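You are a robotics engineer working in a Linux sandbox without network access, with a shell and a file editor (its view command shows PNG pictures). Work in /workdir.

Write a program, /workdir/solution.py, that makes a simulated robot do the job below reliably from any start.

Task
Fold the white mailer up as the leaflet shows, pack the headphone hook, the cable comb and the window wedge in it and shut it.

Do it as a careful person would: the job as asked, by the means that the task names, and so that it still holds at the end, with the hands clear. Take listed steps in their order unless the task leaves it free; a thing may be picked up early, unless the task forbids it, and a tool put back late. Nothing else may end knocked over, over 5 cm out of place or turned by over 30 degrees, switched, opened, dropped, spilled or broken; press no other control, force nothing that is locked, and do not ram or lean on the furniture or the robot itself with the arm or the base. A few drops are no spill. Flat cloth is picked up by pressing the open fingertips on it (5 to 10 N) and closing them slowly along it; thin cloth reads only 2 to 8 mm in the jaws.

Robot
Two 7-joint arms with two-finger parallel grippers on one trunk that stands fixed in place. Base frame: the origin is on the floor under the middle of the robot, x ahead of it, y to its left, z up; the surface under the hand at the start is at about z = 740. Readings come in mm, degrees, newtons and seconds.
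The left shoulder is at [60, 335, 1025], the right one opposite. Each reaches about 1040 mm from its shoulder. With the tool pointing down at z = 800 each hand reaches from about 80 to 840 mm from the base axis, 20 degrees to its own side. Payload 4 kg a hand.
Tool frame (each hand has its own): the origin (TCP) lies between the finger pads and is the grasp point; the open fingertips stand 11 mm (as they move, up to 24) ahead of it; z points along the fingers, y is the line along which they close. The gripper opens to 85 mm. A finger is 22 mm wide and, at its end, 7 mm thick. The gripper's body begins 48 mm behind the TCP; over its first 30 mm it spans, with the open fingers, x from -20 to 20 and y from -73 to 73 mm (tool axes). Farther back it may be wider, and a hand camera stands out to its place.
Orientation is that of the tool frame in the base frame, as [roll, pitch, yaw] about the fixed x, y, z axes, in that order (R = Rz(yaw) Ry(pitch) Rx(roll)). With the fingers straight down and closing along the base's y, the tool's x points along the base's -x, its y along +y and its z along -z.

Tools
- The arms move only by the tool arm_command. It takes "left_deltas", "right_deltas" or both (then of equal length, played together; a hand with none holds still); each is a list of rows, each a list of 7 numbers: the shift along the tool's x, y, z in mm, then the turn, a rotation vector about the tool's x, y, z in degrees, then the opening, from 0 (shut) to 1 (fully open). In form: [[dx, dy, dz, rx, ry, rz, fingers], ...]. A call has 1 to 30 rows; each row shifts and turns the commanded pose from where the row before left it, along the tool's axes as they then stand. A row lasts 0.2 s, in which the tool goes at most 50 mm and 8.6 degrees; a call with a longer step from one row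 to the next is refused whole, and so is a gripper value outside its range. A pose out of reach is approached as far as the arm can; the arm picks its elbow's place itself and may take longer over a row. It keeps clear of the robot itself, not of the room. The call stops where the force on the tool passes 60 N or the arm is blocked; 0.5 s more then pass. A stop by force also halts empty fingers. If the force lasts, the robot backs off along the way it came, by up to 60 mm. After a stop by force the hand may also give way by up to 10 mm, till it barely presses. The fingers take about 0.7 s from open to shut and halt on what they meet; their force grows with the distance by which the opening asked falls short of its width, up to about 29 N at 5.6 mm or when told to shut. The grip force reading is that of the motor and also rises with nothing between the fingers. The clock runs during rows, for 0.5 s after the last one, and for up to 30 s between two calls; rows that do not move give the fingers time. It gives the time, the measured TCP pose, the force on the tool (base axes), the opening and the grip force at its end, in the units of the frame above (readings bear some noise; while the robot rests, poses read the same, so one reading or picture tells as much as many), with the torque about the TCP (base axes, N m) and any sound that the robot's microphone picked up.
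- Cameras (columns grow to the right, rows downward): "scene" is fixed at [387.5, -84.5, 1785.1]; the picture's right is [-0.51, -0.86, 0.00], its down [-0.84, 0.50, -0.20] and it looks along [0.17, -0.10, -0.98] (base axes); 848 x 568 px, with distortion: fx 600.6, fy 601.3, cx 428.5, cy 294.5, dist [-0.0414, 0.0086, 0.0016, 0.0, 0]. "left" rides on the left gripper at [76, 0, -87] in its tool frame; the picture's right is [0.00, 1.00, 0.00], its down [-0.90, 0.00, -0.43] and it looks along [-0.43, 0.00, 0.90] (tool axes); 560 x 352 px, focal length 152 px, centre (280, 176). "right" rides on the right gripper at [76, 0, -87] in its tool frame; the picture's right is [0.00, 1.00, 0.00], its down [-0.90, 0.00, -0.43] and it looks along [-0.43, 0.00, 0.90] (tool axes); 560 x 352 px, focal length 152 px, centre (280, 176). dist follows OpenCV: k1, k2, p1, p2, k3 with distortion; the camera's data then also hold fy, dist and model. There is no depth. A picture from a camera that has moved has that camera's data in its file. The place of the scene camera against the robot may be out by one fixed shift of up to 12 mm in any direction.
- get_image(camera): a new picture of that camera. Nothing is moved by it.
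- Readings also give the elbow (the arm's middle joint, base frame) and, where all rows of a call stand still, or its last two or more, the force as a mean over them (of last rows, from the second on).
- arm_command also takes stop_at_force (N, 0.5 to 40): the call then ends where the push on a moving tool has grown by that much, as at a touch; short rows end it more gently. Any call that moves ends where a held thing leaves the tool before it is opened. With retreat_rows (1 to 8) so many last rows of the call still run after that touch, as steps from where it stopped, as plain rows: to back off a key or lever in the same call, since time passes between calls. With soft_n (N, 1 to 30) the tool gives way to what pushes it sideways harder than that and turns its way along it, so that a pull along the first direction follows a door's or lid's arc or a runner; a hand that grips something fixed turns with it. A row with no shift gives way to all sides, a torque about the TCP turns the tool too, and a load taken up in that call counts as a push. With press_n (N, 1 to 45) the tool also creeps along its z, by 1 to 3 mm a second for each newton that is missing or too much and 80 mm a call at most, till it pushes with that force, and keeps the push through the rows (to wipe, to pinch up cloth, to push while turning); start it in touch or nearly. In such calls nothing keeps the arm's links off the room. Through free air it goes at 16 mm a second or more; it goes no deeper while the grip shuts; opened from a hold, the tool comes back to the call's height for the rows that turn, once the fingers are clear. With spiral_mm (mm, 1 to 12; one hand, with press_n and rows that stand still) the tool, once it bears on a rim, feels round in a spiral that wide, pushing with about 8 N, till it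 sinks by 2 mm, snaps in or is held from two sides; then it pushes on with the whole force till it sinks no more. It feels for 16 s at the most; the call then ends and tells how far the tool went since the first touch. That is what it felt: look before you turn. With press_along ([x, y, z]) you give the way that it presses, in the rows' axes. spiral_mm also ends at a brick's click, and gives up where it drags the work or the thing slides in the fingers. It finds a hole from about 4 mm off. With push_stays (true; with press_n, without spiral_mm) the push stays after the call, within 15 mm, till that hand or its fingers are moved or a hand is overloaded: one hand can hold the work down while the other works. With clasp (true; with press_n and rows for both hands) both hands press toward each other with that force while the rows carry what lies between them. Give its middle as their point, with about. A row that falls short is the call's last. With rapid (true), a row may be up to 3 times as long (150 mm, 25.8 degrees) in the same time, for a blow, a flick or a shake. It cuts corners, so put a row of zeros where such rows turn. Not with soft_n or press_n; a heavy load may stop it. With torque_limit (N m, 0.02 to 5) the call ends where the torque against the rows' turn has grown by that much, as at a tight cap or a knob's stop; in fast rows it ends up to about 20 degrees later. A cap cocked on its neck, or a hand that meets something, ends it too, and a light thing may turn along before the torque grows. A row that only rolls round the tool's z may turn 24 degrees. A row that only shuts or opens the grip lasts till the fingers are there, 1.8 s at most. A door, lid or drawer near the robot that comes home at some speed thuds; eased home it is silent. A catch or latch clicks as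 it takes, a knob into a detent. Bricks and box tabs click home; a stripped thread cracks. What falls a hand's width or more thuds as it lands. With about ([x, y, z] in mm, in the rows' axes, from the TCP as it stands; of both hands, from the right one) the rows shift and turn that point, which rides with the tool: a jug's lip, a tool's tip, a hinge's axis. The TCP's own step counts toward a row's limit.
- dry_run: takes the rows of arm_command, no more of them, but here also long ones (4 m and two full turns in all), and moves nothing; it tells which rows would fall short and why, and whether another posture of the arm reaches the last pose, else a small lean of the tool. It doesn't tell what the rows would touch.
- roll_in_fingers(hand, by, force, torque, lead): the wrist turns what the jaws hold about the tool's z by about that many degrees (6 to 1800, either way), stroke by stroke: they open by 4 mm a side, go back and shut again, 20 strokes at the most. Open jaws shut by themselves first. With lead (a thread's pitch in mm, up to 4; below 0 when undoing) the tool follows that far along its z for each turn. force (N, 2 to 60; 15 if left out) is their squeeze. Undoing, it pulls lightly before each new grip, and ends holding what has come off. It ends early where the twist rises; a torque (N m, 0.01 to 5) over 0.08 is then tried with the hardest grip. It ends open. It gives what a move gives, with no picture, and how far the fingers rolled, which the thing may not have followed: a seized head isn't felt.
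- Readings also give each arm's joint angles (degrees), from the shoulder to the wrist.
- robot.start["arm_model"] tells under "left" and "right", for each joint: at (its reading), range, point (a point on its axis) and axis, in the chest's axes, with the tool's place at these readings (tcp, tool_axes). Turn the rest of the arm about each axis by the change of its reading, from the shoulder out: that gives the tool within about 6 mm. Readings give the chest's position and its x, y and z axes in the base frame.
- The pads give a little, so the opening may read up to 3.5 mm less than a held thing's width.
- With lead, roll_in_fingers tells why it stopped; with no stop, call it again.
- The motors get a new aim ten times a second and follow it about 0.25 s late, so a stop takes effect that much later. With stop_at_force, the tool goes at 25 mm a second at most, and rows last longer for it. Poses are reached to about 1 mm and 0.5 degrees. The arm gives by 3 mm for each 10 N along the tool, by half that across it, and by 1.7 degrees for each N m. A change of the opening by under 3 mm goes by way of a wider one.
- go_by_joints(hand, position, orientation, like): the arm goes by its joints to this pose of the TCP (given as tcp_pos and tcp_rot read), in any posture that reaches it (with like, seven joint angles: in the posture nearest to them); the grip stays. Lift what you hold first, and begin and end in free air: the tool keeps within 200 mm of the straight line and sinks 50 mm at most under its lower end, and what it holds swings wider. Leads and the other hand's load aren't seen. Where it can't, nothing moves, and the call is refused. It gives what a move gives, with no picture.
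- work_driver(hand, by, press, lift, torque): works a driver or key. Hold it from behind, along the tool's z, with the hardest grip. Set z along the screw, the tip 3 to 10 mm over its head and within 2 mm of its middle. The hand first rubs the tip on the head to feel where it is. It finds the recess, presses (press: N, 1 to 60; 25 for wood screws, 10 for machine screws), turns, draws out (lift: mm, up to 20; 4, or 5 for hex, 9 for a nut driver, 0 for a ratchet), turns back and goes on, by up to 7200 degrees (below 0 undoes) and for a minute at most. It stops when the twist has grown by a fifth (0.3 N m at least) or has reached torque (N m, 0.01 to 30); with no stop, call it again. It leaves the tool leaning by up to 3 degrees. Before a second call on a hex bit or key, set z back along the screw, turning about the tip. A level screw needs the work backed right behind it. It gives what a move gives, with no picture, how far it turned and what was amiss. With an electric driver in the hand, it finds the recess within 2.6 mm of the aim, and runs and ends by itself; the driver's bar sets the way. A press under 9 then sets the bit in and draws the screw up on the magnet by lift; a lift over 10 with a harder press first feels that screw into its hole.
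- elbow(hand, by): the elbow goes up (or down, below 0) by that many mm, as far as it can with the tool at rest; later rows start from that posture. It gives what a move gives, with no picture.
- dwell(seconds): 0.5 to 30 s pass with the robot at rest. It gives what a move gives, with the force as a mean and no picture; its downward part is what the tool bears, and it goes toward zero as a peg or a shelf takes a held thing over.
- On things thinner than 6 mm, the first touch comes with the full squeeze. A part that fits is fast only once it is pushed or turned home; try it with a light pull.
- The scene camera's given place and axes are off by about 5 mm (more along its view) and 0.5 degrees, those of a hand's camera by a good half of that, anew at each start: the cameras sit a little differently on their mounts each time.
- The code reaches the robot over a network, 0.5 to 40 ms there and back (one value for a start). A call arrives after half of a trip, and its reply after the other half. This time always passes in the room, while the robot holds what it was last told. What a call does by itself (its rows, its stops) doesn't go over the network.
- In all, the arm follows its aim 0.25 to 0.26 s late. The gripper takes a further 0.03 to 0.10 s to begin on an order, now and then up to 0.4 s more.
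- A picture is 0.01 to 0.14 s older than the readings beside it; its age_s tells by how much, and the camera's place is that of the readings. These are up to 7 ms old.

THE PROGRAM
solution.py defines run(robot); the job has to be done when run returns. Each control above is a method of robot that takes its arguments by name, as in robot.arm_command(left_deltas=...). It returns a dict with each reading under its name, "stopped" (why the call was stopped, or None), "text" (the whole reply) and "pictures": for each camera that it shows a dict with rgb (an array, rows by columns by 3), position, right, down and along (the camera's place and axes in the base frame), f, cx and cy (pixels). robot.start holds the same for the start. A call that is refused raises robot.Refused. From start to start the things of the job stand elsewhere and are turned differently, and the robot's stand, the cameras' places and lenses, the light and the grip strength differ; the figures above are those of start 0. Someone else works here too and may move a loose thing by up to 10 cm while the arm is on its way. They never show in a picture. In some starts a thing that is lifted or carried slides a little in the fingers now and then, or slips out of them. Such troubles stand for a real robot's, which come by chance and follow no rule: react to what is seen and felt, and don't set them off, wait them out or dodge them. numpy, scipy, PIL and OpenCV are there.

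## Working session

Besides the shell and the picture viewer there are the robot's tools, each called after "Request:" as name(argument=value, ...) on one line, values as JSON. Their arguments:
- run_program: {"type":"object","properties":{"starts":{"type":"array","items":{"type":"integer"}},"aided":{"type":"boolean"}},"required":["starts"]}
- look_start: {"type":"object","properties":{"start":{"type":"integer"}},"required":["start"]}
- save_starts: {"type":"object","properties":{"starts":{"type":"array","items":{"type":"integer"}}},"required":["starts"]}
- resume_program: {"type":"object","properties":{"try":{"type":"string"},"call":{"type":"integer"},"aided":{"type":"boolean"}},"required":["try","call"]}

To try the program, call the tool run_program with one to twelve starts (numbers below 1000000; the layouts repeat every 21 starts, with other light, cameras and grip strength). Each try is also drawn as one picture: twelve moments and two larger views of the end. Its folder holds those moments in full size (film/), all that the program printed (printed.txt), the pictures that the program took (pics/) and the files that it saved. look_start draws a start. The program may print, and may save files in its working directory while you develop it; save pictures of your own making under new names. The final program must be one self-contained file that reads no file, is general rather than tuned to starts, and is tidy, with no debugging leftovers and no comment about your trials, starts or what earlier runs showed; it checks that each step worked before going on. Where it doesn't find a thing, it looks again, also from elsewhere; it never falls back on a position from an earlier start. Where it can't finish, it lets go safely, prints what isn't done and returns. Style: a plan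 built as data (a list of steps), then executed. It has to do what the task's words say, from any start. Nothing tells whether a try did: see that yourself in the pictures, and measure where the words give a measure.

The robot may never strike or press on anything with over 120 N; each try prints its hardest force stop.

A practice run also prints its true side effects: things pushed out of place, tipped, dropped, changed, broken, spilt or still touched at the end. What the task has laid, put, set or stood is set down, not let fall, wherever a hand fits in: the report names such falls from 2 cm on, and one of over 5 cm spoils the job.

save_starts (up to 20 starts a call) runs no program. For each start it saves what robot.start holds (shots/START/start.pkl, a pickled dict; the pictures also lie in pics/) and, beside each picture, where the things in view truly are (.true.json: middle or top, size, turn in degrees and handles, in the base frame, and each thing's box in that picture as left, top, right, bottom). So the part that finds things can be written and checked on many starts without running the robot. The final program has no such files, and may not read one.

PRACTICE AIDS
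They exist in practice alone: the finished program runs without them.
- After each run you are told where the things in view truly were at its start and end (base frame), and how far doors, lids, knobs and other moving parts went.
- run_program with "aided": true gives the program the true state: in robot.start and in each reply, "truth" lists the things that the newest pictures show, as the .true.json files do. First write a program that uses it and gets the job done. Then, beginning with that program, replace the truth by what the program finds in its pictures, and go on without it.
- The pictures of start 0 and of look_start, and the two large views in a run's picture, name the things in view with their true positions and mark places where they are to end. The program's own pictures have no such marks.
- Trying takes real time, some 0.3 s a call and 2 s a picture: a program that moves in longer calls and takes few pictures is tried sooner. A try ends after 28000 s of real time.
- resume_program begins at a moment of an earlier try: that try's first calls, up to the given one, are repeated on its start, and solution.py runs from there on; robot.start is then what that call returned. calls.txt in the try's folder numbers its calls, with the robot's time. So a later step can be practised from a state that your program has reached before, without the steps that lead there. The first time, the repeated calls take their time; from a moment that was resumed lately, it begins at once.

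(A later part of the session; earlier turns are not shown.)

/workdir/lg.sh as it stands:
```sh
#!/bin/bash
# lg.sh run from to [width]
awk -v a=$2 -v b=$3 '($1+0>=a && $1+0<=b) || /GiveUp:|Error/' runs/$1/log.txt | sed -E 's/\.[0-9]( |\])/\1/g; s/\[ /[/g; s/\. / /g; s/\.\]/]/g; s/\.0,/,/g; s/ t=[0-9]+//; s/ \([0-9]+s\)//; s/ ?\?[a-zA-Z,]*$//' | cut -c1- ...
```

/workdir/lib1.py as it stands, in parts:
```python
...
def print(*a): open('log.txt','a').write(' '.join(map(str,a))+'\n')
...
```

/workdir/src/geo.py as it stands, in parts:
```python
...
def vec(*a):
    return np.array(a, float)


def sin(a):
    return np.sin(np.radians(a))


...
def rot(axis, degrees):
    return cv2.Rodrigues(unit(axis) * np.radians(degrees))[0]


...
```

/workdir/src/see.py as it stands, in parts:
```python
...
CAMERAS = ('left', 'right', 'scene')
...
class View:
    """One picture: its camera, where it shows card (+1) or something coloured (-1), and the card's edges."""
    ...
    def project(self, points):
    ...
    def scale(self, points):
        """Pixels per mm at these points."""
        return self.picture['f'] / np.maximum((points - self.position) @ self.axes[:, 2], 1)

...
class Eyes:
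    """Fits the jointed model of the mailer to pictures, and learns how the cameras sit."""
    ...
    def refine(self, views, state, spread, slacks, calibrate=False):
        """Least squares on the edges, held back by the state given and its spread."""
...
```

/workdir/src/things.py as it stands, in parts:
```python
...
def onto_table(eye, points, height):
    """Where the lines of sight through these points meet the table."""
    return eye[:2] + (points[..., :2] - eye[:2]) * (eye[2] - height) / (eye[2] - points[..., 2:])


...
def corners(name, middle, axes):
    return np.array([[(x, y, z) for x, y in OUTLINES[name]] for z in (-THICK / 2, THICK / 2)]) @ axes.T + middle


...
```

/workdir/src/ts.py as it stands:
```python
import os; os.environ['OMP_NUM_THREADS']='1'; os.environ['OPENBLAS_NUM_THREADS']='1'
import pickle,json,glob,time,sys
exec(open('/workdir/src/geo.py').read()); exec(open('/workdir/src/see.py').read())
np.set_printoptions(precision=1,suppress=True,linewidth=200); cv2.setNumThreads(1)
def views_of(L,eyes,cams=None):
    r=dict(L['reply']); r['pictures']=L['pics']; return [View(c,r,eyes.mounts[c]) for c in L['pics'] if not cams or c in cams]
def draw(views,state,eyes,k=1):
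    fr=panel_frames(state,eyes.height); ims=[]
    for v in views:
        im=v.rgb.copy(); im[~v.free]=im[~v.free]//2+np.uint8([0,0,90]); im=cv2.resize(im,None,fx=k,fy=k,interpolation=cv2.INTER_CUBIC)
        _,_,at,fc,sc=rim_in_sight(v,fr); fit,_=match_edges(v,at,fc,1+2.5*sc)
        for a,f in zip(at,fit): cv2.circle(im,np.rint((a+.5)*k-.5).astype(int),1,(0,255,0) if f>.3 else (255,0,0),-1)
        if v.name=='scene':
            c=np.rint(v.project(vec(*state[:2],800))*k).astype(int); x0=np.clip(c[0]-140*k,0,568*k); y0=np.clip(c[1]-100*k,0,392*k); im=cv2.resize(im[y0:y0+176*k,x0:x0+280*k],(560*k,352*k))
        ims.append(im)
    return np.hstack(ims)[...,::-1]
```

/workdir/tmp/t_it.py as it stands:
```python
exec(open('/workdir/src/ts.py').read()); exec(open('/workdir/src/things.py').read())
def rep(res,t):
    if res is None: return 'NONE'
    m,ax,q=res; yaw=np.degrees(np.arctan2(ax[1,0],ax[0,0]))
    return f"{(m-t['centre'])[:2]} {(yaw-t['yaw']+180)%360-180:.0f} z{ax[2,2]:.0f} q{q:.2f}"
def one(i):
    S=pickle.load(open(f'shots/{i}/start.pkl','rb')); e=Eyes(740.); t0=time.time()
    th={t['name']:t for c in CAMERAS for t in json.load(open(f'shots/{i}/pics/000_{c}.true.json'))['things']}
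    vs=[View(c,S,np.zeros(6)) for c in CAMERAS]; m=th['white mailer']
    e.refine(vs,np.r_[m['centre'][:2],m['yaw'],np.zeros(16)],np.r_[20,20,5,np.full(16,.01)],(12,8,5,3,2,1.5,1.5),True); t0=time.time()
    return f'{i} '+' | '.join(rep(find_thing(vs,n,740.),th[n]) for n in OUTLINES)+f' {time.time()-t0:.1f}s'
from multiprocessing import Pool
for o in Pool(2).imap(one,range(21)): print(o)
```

View /workdir/tmp/o.png

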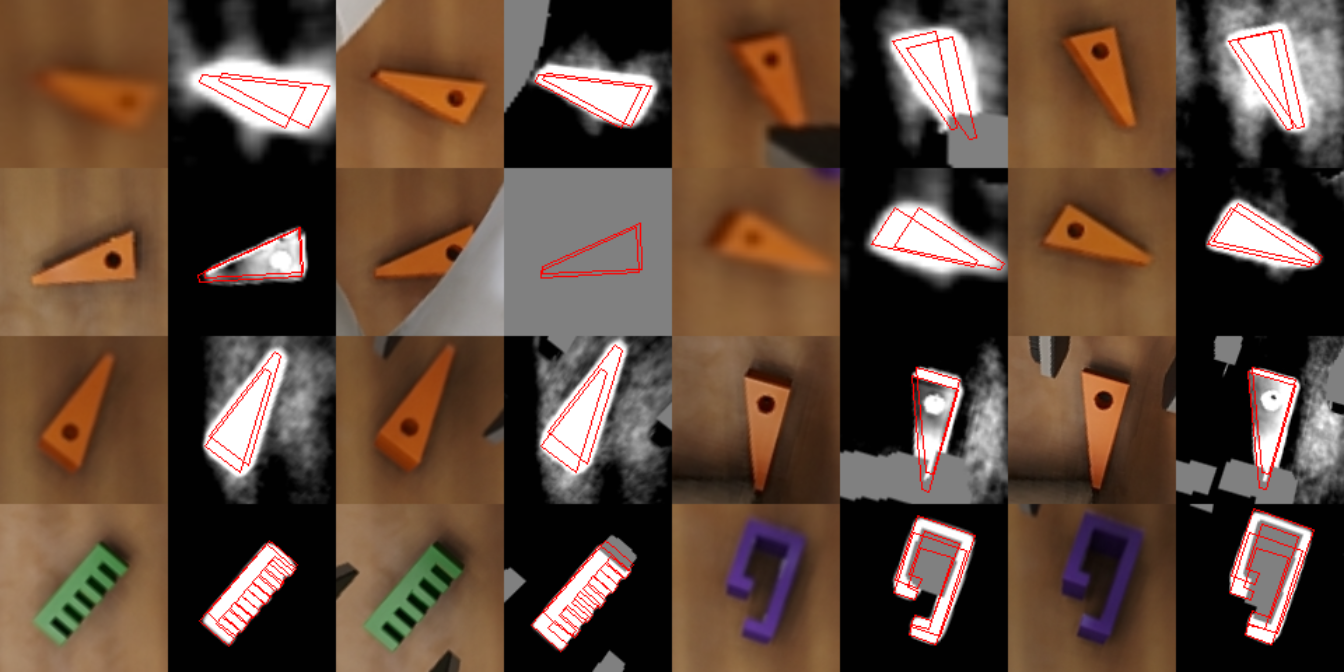

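```bash
cd /workdir; cat > tmp/t_col2.py <<'E'
exec(open('/workdir/src/ts.py').read()); exec(open('/workdir/src/things.py').read())
data=[]; name='window wedge'
def add(v,t):
    c=vec(*t['centre']); corner=c[:2]-70
    grid=np.dstack([*np.meshgrid(np.arange(140),np.arange(140)),np.zeros((140,140))])+vec(*corner,740); m=np.float32(v.project(grid))
    a=cv2.remap(cv2.GaussianBlur(np.float32(v.rgb),(0,0),.6),m,None,1); fr=cv2.remap(np.uint8(v.free),m,None,0)>0; sh=np.zeros((140,140),np.uint8)
    cv2.fillConvexPoly(sh,cv2.convexHull(np.int32(np.rint(onto_table(v.position,corners(name,c,rot(Z,t['yaw'])),740)-corner).reshape(-1,2))),1)
    i=(cv2.erode(sh,np.ones((7,7)))>0)&fr; o=(cv2.dilate(sh,np.ones((13,13)))==0)&fr&(a[...,1]>a[...,2]*1.15)&(a[...,0]>a[...,1])
    w=np.float32(v.rgb[(v.card<0)&(v.rgb[...,0]>v.rgb[...,1])&(v.rgb[...,1]>v.rgb[...,2])])
    if i.sum()>200 and o.sum()>2000: data.append((a[i],a[o],w))
for i in range(21):
    S=pickle.load(open(f'shots/{i}/start.pkl','rb')); e=Eyes(740.)
    th={t['name']:t for c in CAMERAS for t in json.load(open(f'shots/{i}/pics/000_{c}.true.json'))['things']}
    vs=[View(c,S,np.zeros(6)) for c in CAMERAS]; m=th['white mailer']
    e.refine(vs,np.r_[m['centre'][:2],m['yaw'],np.zeros(16)],np.r_[20,20,5,np.full(16,.01)],(12,8,5,3,2,1.5,1.5),True)
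    for v in vs[1:]: add(v,th[name])
for r,n in (('5',267),('5',270),('9',264),('9',267)):
    L=pickle.load(open(f'runs/046_start{r}/look{n}.pkl','rb')); e=Eyes(740.); e.mounts=pickle.load(open(f'runs/046_start{r}/fit0{"18" if r=="5" else "17"}.pkl','rb'))[0]
    add(views_of(L,e,['right'])[0],L['truth'][name])
pickle.dump(data,open('tmp/wedge.pkl','wb')); np.set_printoptions(precision=2)
for p in (0,.3,.5,.7,1):
  for k in (0,.3):
    f=lambda a:(a[:,0]-a[:,1]-k*(a[:,1]-a[:,2]))/(a[:,0]+5)**p
    I=np.array([np.percentile(f(i),[15,50])/np.median(f(w)) for i,o,w in data]); O=np.array([np.percentile(f(o),[50,99])/np.median(f(w)) for i,o,w in data])
    print(p,k,'in15',np.percentile(I[:,0],[0,10,50]),'in50',np.percentile(I[:,1],[0,10,50]),'out50',np.percentile(O[:,0],[0,50,100]),'out99',np.percentile(O[:,1],[50,90,100]),'sep',np.percentile((I[:,0]-O[:,1])/(I[:,1]-O[:,0]),[0,10,50]))
E
python3 tmp/t_col2.py
```

```text
0 0 in15 [1.49 1.72 1.89] in50 [1.8  1.91 2.11] out50 [0.78 1.03 1.09] out99 [1.12 1.17 1.23] sep [0.41 0.57 0.72]
0 0.3 in15 [1.76 1.85 2.1 ] in50 [1.97 2.06 2.27] out50 [0.84 1.06 1.15] out99 [1.19 1.26 1.33] sep [0.54 0.63 0.74]
0.3 0 in15 [1.53 1.62 1.81] in50 [1.63 1.77 1.95] out50 [0.84 1.04 1.1 ] out99 [1.13 1.19 1.25] sep [0.55 0.66 0.76]
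0.3 0.3 in15 [1.68 1.77 1.97] in50 [1.78 1.88 2.07] out50 [0.86 1.08 1.19] out99 [1.22 1.3  1.37] sep [0.49 0.65 0.75]
0.5 0 in15 [1.46 1.58 1.74] in50 [1.58 1.66 1.82] out50 [0.88 1.05 1.13] out99 [1.15 1.21 1.26] sep [0.49 0.66 0.76]
0.5 0.3 in15 [1.58 1.67 1.89] in50 [1.68 1.79 1.97] out50 [0.85 1.09 1.22] out99 [1.26 1.35 1.42] sep [0.41 0.61 0.73]
0.7 0 in15 [1.36 1.53 1.66] in50 [1.49 1.59 1.73] out50 [0.86 1.07 1.16] out99 [1.18 1.26 1.29] sep [0.39 0.62 0.73]
0.7 0.3 in15 [1.48 1.59 1.8 ] in50 [1.58 1.68 1.89] out50 [0.83 1.11 1.26] out99 [1.31 1.4  1.49] sep [0.31 0.49 0.65]
1 0 in15 [1.21 1.41 1.53] in50 [1.33 1.46 1.61] out50 [0.83 1.08 1.21] out99 [1.27 1.35 1.39] sep [-0.35  0.38  0.54]
1 0.3 in15 [1.33 1.45 1.65] in50 [1.41 1.52 1.75] out50 [0.81 1.13 1.31] out99 [1.41 1.53 1.62] sep [-0.42  0.17  0.42]
```

```bash
cd /workdir; cat > src/things.py <<'E'


# ---------------------------------------------------------------- seeing the things to pack
THICK = 16.0
# name: its outline round its middle as it lies flat
OUTLINES = {
    'headphone hook': [(-35, 20), (35, 20), (35, -20), (-10, -20), (-10, -4), (-3, -4), (-3, -12), (27, -12),
                       (27, 12), (-27, 12), (-27, 0), (-35, 0)],
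    'cable comb': [(34, -13), (-34, -13)] + [(12.2 * tooth - 30.5 + x, y) for tooth in range(6)
                                             for x, y in ((-3.5, -3), (-3.5, 13), (3.5, 13), (3.5, -3))],
    'window wedge': [(-35, 16), (35, -11), (35, -16), (-35, -16)],
}


def likeness(view, name):
    """For each pixel how far it has the thing's colour, from -1 to 1; 0 where the robot is."""
    red, green, blue = np.moveaxis(cv2.GaussianBlur(np.float32(view.rgb), (0, 0), 0.6) + 10, -1, 0)
    if 'hook' in name:
        margin = np.minimum(blue / green - 1.2, red / green - 1.05) / 0.15
    elif 'comb' in name:
        margin = np.minimum(green / red - 1.12, green / blue - 1.15) / 0.1
    else:
        orange = (red - green) / red ** 0.3
        wood = np.median(orange[(view.card < 0) & (green > blue) & (red > green)])
        margin = np.minimum(orange / wood - 1.42, green / blue - 1.2) / 0.15
    return np.clip(margin, -1.0 * view.free, 1)


def blobs(view, colour, height):
    """Size and place on the table of each patch of this colour that could be a thing."""
    _, _, stats, middles = cv2.connectedComponentsWithStats(np.uint8(colour > 0.5))
    for (column, row), area in zip(middles[1:], stats[1:, cv2.CC_STAT_AREA]):
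        ray = view.axes @ vec(column - view.picture['cx'], row - view.picture['cy'], view.picture['f'])
        if ray[2] < -0.25 * np.linalg.norm(ray):
            point = view.position + ray * (height + THICK / 2 - view.position[2]) / ray[2]
            if area > 20 and 200 < area / view.scale(point) ** 2 < 6000:
                yield area, point


def corners(name, middle, axes):
    return np.array([[(x, y, z) for x, y in OUTLINES[name]] for z in (-THICK / 2, THICK / 2)]) @ axes.T + middle


def fit_thing(views, colours, name, point):
    """How well the thing's outline can be laid over its colour near this point of the table, its middle and its axes."""
    height, corner = point[2], point[:2] - 90
    grid = np.dstack([*np.meshgrid(np.arange(180), np.arange(180)), np.zeros((180, 180))]) + vec(*corner, height)
    maps = [(view, cv2.remap(colour, np.float32(view.project(grid)), None, cv2.INTER_LINEAR))
            for view, colour in zip(views, colours) if view.scale(point) < 5]
    maps = [(view, image, image[image > 0].sum()) for view, image in maps if (image > 0).sum() > 300]

    def pose(x, y, heading, roll):
        axes = rot(Z, heading) @ rot(U, roll)
        return vec(x, y, height - corners(name, 0, axes)[..., 2].min()), axes

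    def overlap(guess):
        points, total = corners(name, *pose(*guess)), vec(0, 1)
        for view, image, whole in maps:
            eye, shape = view.position, np.zeros(image.shape, np.uint8)
            ends = eye[:2] + (points[..., :2] - eye[:2]) * (eye[2] - height) / (eye[2] - points[..., 2:])
            ends = np.rint((ends - corner) * 8).astype(np.int32)
            for face in [*ends, *np.stack([*ends, *np.roll(ends, 1, 1)[::-1]], 1)]:
                cv2.fillPoly(shape, [face], 1, shift=3)
            total += vec(image[shape > 0].sum(), whole) * view.scale(point) ** 2
        return total[0] / total[1] - 0.05 * abs(sin(guess[3]))

    def climb(guess, steps):
        for step in steps:
            moves = [(*(sign * step * way * (1, 1, 2.5)), 0) for way in np.eye(3) for sign in (1, -1)]
            for _ in range(6):
                guess, last = max([guess, *(guess + moves)], key=overlap), guess
                if guess is last:
                    break
        return guess

    guesses = [vec(*point[:2], heading, roll) for heading in range(0, 360, 20) for roll in (0, 180, 90)]
    guesses = [climb(guess, (5, 2.5)) for guess in sorted(guesses, key=overlap)[-12:]]
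    best = max((climb(guess, (1.2, 0.6)) for guess in sorted(guesses, key=overlap)[-3:]), key=overlap)
    return overlap(best), *pose(*best)


def find_thing(views, name, near):
    """The middle and axes of a thing that lies on the table within an arm's sweep of this point, or None."""
    colours, places = [likeness(view, name) for view in views], []
    found = [blob for view, colour in zip(views, colours) for blob in blobs(view, colour, near[2])]
    for _, point in sorted(found, key=lambda blob: -blob[0]):
        if np.linalg.norm(point - near) < 620 and all(np.linalg.norm(point - other) > 45 for other in places):
            places.append(vec(*point[:2], near[2]))
    fit = max((fit_thing(views, colours, name, point) for point in places[:3]), key=lambda fit: fit[0], default=[0])
    return (*fit[1:], fit[0]) if fit[0] > 0.5 else None
E
sed -i 's/find_thing(vs,n,740.)/find_thing(vs,n,vec(*m["centre"][:2],740.))/' tmp/t_it.py
cat >> tmp/t_it.py <<'E'
for r,n,name,c in (('5',267,'window wedge','right'),('5',270,'window wedge','right'),('9',264,'window wedge','right'),('9',267,'window wedge','right'),('5',291,'cable comb','left'),('5',294,'cable comb','left'),('5',315,'headphone hook','right'),('5',318,'headphone hook','right')):
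    L=pickle.load(open(f'runs/046_start{r}/look{n}.pkl','rb')); e=Eyes(740.); e.mounts=pickle.load(open(f'runs/046_start{r}/fit0{"18" if r=="5" else "17"}.pkl','rb'))[0]
    print(r,n,name,rep(find_thing(views_of(L,e,[c]),name,vec(550,0,740)),L['truth'][name]))
E
python3 tmp/t_it.py
```

```text
0 [-1.2 -1.2] -0 z1 q0.87 | [ 3.4 -0.1] 1 z-1 q0.81 | [-0.9 -2.5] -0 z1 q0.96 0.6s
1 [0.6 2.3] -2 z1 q0.92 | [0.  3.2] -180 z-1 q0.75 | [0.9 2.4] -0 z1 q0.96 0.5s
2 [ 1.7 -0.2] -0 z1 q0.92 | [ 2.8 -0.4] 1 z1 q0.89 | [1.5 0. ] 0 z1 q0.97 0.5s
3 [ 0.5 -0.5] -1 z1 q0.85 | [ 2.1 -1.9] 3 z1 q0.82 | [ 0.9 -1.7] -1 z1 q0.87 0.5s
4 [-0.3 -0.7] -1 z1 q0.94 | [-1. -2.] -2 z1 q0.82 | [-1.  -1.7] -0 z1 q0.97 0.5s
5 [-0.4 -0.9] -1 z1 q0.90 | [-3.3 -0.3] -178 z-1 q0.85 | [ 0.8 -1.5] 1 z1 q0.94 0.6s
6 [ 1.1 -2.5] 0 z1 q0.93 | [ 0.5 -0.5] 178 z1 q0.89 | [ 0.9 -0.9] 0 z1 q0.96 0.6s
7 [-1.7 -0.7] 1 z1 q0.92 | [-2.5 -0.6] -0 z-1 q0.90 | [-2.3 -0.3] -0 z1 q0.96 0.5s
8 [-0.1 -0.7] -2 z1 q0.90 | [ 0.9 -1.3] -1 z1 q0.90 | [ 0.1 -1.2] 1 z1 q0.95 0.6s
9 [-4.1  1. ] 147 z-1 q0.52 | [-2.1  1.8] -180 z-1 q0.89 | [-1.8  1.1] -0 z1 q0.97 0.6s
10 [1.2 0.5] 0 z1 q0.94 | [2.6 0.4] 0 z1 q0.90 | [1.4 0.5] -1 z1 q0.96 0.5s
11 [-4.  -1.2] 0 z1 q0.92 | [-2.1 -1.7] 2 z1 q0.84 | [-4.5 -0.1] 0 z1 q0.97 0.5s
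12 [1.1 0.5] -1 z1 q0.90 | [-0.2  1. ] 180 z-1 q0.90 | [0.4 1.2] 0 z1 q0.97 0.5s
13 [0.  0.2] 0 z1 q0.93 | [0.6 1.1] -177 z-1 q0.86 | [-0.   0.8] -0 z1 q0.97 0.5s
14 [2.3 1.3] -2 z1 q0.92 | [0.8 1. ] -178 z-1 q0.89 | [1.4 1.2] 0 z1 q0.97 0.5s
15 [-0.5  0.9] -1 z1 q0.90 | [0.5 0.8] 177 z-1 q0.88 | [0.  1.2] -0 z1 q0.96 0.5s
16 [-4.1  0.7] 1 z1 q0.87 | [-1.8 -0.8] 180 z1 q0.88 | [-3.5  0.7] -0 z1 q0.97 0.6s
17 [2.2 0.8] 0 z1 q0.92 | [-1.3  0.9] 1 z1 q0.83 | [2.5 2.3] 0 z1 q0.97 0.6s
18 [-1.   0.1] -1 z1 q0.91 | [0.7 0.7] 0 z-1 q0.75 | [-0.6  0.4] -1 z1 q0.98 0.6s
19 [ 1.6 -0.7] 1 z1 q0.91 | [2.4 0.4] -178 z-1 q0.90 | [-9.2  8.4] -21 z-1 q0.92 0.7s
20 [-2.9 -1.6] -0 z1 q0.94 | [ 0.7 -1.1] -4 z1 q0.85 | [-1.4 -0.7] 0 z1 q0.96 0.5s
5 267 window wedge [ 1.3 -2.4] -0 z1 q0.93
5 270 window wedge [0.1 0.2] 1 z1 q0.96
9 264 window wedge [0.2 4.5] -2 z1 q0.91
9 267 window wedge [0.2 2. ] 0 z1 q0.91
5 291 cable comb [ 0.1 -0.3] -178 z-1 q0.95
5 294 cable comb [-0.1 -0.6] -180 z-1 q0.97
5 315 headphone hook [0.2 0.2] 0 z1 q0.91
5 318 headphone hook [-0.2  0.7] -1 z1 q0.95
```

```bash
cd /workdir; python3 - <<'E'
import re
s=open('src/things.py').read()
s=s.replace("[(-35, 16), (35, -11), (35, -16), (-35, -16)]","[(-37.3, 15.9), (36.4, 2.2), (37.3, -2.7), (-31.5, -15.5)]")
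s=s.replace("""    guesses = [climb(guess, (5, 2.5)) for guess in sorted(guesses, key=overlap)[-12:]]
    best = max((climb(guess, (1.2, 0.6)) for guess in sorted(guesses, key=overlap)[-3:]), key=overlap)
    return overlap(best), *pose(*best)""","""    for step, kept in ((5, 14), (2.5, 5), (1.2, 2), (0.6, 1)):
        guesses = sorted((climb(guess, step) for guess in guesses), key=overlap)[-kept:]
    return overlap(guesses[0]), *pose(*guesses[0])""")
s=s.replace("""    def climb(guess, steps):
        for step in steps:
            moves = [(*(sign * step * way * (1, 1, 2.5)), 0) for way in np.eye(3) for sign in (1, -1)]
            for _ in range(6):
                guess, last = max([guess, *(guess + moves)], key=overlap), guess
                if guess is last:
                    break
        return guess""","""    def climb(guess, step):
        moves = [(*(sign * step * way * (1, 1, 2.5)), 0) for way in np.eye(3) for sign in (1, -1)]
        for _ in range(6):
            guess, last = max([guess, *(guess + moves)], key=overlap), guess
            if guess is last:
                break
        return guess""")
open('src/things.py','w').write(s)
E
python3 tmp/t_it.py | cut -d'|' -f1 | sed -n '8,12p'; for r in 9 8 12; do echo == $r; grep -E "LOOK (half down|down|latched|inner bent|pushed up)" runs/046_start$r/log.txt | sed -E 's/(fe|be)[LR]=[0-9]+ //g' | cut -c1-110; done; ./lg.sh 046_start9 204 226 150;  ./lg.sh 046_start9 240 256 150
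```

```text
7 [-1.7 -0.7] -2 z1 q0.91 
8 [-0.7 -0.6] -1 z1 q0.90 
9 [-2.2  0.4] -1 z1 q0.92 
10 [1.2 0.5] 0 z1 q0.94 
11 [-4.  -1.2] 0 z1 q0.92 
== 9
192 LOOK half down F=89 oL=46 oR=88 tR=45 iR=92 wR=5 | [560.0, 17.0, 741.0] -90.0 0  ?B,L (524s)
197 LOOK inner bent F=89 B=73 L=12 oL=46 | [560.0, 17.0, 741.0] -91.0 0  ?oR,tR,iR,wR (536s)
209 LOOK pushed up F=89 oL=46 oR=86 tR=40 iR=63 wR=10 | [560.0, 17.0, 741.0] -91.0 0  ?B,L (565s)
212 LOOK half down F=89 B=84 oL=46 oR=87 tR=55 iR=83 wR=10 | [560.0, 17.0, 741.0] -91.0 0  ?L (570s)
215 LOOK down F=89 B=84 oL=46 oR=90 tR=58 iR=118 wR=10 | [559.0, 16.0, 741.0] -91.0 0  ?L (581s)
223 LOOK latched F=89 B=84 oL=46 oR=90 tR=90 iR=90 wR=10 | [558.0, 16.0, 741.0] -91.0 0  ?L (601s)
243 LOOK half down oL=90 tL=91 iL=43 oR=90 tR=89 iR=91 | [560.0, 15.0, 742.0] -91.0 0  ?F,B (654s)
246 LOOK down oL=89 tL=84 iL=82 oR=90 tR=89 iR=91 | [564.0, 16.0, 742.0] -92.0 0  ?F,B (665s)
254 LOOK latched oL=90 tL=90 iL=90 oR=90 tR=89 iR=91 | [561.0, 15.0, 742.0] -91.0 0  ?F,B (686s)
== 8
264 LOOK half down F=90 B=71 oL=47 oR=89 tR=39 iR=97 | [556.0, -6.0, 741.0] -90.0 0  ?L,wL (628s)
269 LOOK inner bent F=90 B=71 L=14 oL=47 wL=12 oR=51 | [556.0, -6.0, 742.0] -90.0 0  ?tR,iR (639s)
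281 LOOK pushed up F=90 B=85 L=16 oL=47 oR=89 tR=36 iR=66 | [556.0, -6.0, 742.0] -90.0 0  ?wL,beR (674s)
284 LOOK half down F=90 B=85 L=16 oL=47 oR=90 tR=52 iR=88 | [556.0, -6.0, 741.0] -90.0 0  ?wL,beR (680s)
287 LOOK down F=89 B=85 oL=47 oR=90 tR=56 iR=120 | [558.0, -6.0, 742.0] -90.0 0  ?L,wL (689s)
295 LOOK latched F=89 B=85 oL=47 oR=90 tR=92 iR=88 | [557.0, -7.0, 741.0] -90.0 0  ?L,wL (713s)
315 LOOK half down oL=88 tL=92 iL=44 wL=12 oR=90 tR=91 iR=90 | [557.0, -8.0, 742.0] -90.0 0  ?F,B,L (763s)
318 LOOK down oL=89 tL=87 iL=78 wL=12 oR=90 tR=91 iR=90 | [558.0, -7.0, 741.0] -91.0 0  ?F,B,L (771s)
328 LOOK latched B=84 L=-5 oL=89 tL=72 iL=101 wL=12 oR=90 tR=90 iR=90 | [555.0, -7.0, 742.0] -89.0 1  ?F,beR (
== 12
204 LOOK back upright F=89 B=85 L=13 feL=90 beL=87 oL=46 feR=87 beR=86 | [559, 16, 741] -91 0 
205 roll_side |+ [162 1 101] e[0 1 -0] F[0 0 -0] g80
206 roll_side |+ [131 0 61] e[0 0 -0] F[-0 0 0] g80
207 roll_side |+ [69 0 53] e[0 0 0] F[1 -0 1 ] g56
209 LOOK pushed up F=89 feL=90 beL=87 oL=46 feR=89 beR=89 oR=86 tR=40 iR=63 wR=10 | [560, 17, 741] -91 0 
210 roll_side |+ [74 1 32 ] e[-1 -0 1] F[-0 -0 1] g40
212 LOOK half down F=89 B=84 feL=90 beL=87 oL=46 feR=89 beR=89 oR=87 tR=55 iR=83 wR=10 | [560, 17, 741] -91 0 
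213 latch_side |+ [89 37 25 ] e[-0 -0 0] F[-1 -0 0] g14
215 LOOK down F=89 B=84 feL=90 beL=87 oL=46 feR=90 beR=90 oR=90 tR=58 iR=118 wR=10 | [559, 16, 741] -91 0 
216 latch_side |+ [90 40 13] e[0 -0 1] F[-2 0 8 ] g9
217 latch_side |+ [90 40 13 ] e[0 -0 1 ] F[-1 -5 22] g9
218 latch_side |+ [90 41 11] e[-1 0 6] F[-1 -8 31] g10 heard: click, click
219 latch_side |+ [89 40 11] e[-2 -0 10] F[-2 -6 32] g30
220 latch_side |+ [90 31 21] e[-0 -1 -8] F[0 -0 0] g30
223 LOOK latched F=89 B=84 feL=90 beL=87 oL=46 feR=90 beR=90 oR=90 tR=90 iR=90 wR=10 | [558, 16, 741] -91 0 
224 hold_side |+ [89 23 30] e[-0 -1 -1] F[-2 -1 -0] g10
225 release_fron |- [-69 -58 90] e[2 -3 -1] F[-0 0 0] g36
226 hold_side |- [-215 -75 168] e[-0 -0 -1] F[-0 -0 0] g0
<run_path>.GiveUp: a pose is out of reach
240 LOOK opened feL=90 beL=90 oL=90 tL=38 iL=10 feR=90 beR=90 oR=90 tR=89 iR=91 | [560, 15, 742] -90 0 
241 bend_inner |- [-75 3 32] e[0 1 2] F[0 0 2 ] g40
243 LOOK half down feL=90 beL=89 oL=90 tL=91 iL=43 feR=90 beR=90 oR=90 tR=89 iR=91 | [560, 15, 742] -91 0 
244 latch_side |- [-85 37 27] e[3 -0 2] F[1 -3 5] g20
246 LOOK down feL=90 beL=89 oL=89 tL=84 iL=82 feR=90 beR=90 oR=90 tR=89 iR=91 | [564, 16, 742] -92 0 
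247 latch_side |- [-86 40 27] e[3 -0 15] F[-0 -11 26] g18
248 latch_side |- [-87 41 27] e[2 -0 15 ] F[0 -8 22] g15
249 latch_side |- [-88 43 11] e[-0 1 -8] F[-1 -6 36] g10 heard: click, click
250 latch_side |- [-88 42 11] e[-0 1 13 ] F[-0 -7 32] g30
251 latch_side |- [-92 31 22] e[-2 -1 -7] F[-0 0 0 ] g30
254 LOOK latched feL=90 beL=90 oL=90 tL=90 iL=90 feR=90 beR=90 oR=90 tR=89 iR=91 | [561, 15, 742] -91 0 
255 leave_walls |+ [89 -21 97] e[-0 -2 -0 ] F[0 -1 -0] g30 |- [-92 -8 92] e[0 2 4] F[-0 -0 0] g30
256 leave_walls |+ [215 -73 170] e[0 1 0] F[-0 -0 0 ] g0 |- [-215 -74 168] e[-0 0 -1] F[-0 -0 -0] g0
<run_path>.GiveUp: a pose is out of reach
```

```bash
cd /workdir; ./lg.sh 046_start8 312 340 170
```

```text
312 LOOK opened feL=91 beL=91 oL=90 tL=37 iL=11 wL=12 feR=90 beR=90 oR=90 tR=91 iR=90 | [556, -8, 742] -90 0 
313 bend_inner |- [-76 3 31] e[-0 1 0] F[1 -0 1] g40
315 LOOK half down feL=90 beL=89 oL=88 tL=92 iL=44 wL=12 feR=90 beR=90 oR=90 tR=91 iR=90 | [557, -8, 742] -90 0 
316 latch_side |- [-85 38 28] e[3 0 3] F[4 -1 4] g21
318 LOOK down feL=89 beL=89 oL=89 tL=87 iL=78 wL=12 feR=90 beR=90 oR=90 tR=91 iR=90 | [558, -7, 741] -91 0 
319 latch_side |- [-85 40 28] e[4 -0 16 ] F[1 -11 29] g20
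320 latch_side |- [-85 41 28] e[4 0 16 ] F[2 -10 24] g20
321 latch_side |- [-85 43 23] e[1 0 3] F[1 -10 32] g21
322 latch_side |- [-86 44 13] e[-0 0 0] F[-0 -10 40] g16
323 latch_side |- [-86 44 12] e[0 0 13] F[-2 -9 44 ] g16
324 latch_side |- [-87 44 12] e[-1 1 15] F[-0 -8 42] g30
325 latch_side |- [-95 31 18] e[-5 -1 -11] F[1 0 -0] g30
328 LOOK latched B=84 L=-5 feL=90 beL=89 oL=89 tL=72 iL=101 wL=12 feR=90 oR=90 tR=90 iR=90 | [555, -7, 742] -89 1 
329 leave_walls |+ [94 -15 97 ] e[3 -0 -0] F[-1 -0 -0] g30 |- [-94 -5 85] e[-0 -0 2 ] F[1 0 0] g30
330 leave_walls |+ [65 -29 156] e[-147 46 -14] F[-0 -2 -0] g22 |- [-108 -24 142] e[109 45 -28] F[-1 1 0 ] g26 stops so far: 1 stopped in row 5 (right hand): the arm was b
<run_path>.GiveUp: the hand met something: stopped in row 5 (right hand): the arm was blocked; the commanded pose is now the measured one
```

```bash
cd /workdir; cat > tmp/lay.py <<'E'
exec(open('/workdir/src/ts.py').read()); exec(open('/workdir/src/things.py').read())
tiles=[]
for i in range(21):
    S=pickle.load(open(f'shots/{i}/start.pkl','rb'))
    ys,xs=np.meshgrid(np.arange(700,-700,-5.),np.arange(1100,250,-5.)); g=np.dstack([xs,ys,0*xs+740]); im=np.zeros(xs.shape+(3,),np.uint8)
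    for c in ('left','right','scene'):
        v=View(c,S,np.zeros(6)); m=np.float32(v.project(g)); ok=cv2.remap(np.uint8(v.free),m,None,0)>0; im[ok]=cv2.remap(v.rgb,m,None,1)[ok]
    P=lambda x,y:(int((700-y)/5),int((1100-x)/5))
    cv2.rectangle(im,P(552+58,95),P(552-58,-95),(255,0,0)); cv2.rectangle(im,P(552+230,300),P(552-130,-300),(0,255,255)); cv2.putText(im,str(i),(3,15),0,.5,(255,255,0),2)
    tiles.append(im)
while len(tiles)%5: tiles.append(tiles[0]*0)
cv2.imwrite('tmp/o.png',np.vstack([np.hstack(tiles[i:i+5]) for i in range(0,len(tiles),5)])[...,::-1])
E
python3 tmp/lay.py
```

```text
(no output)
```

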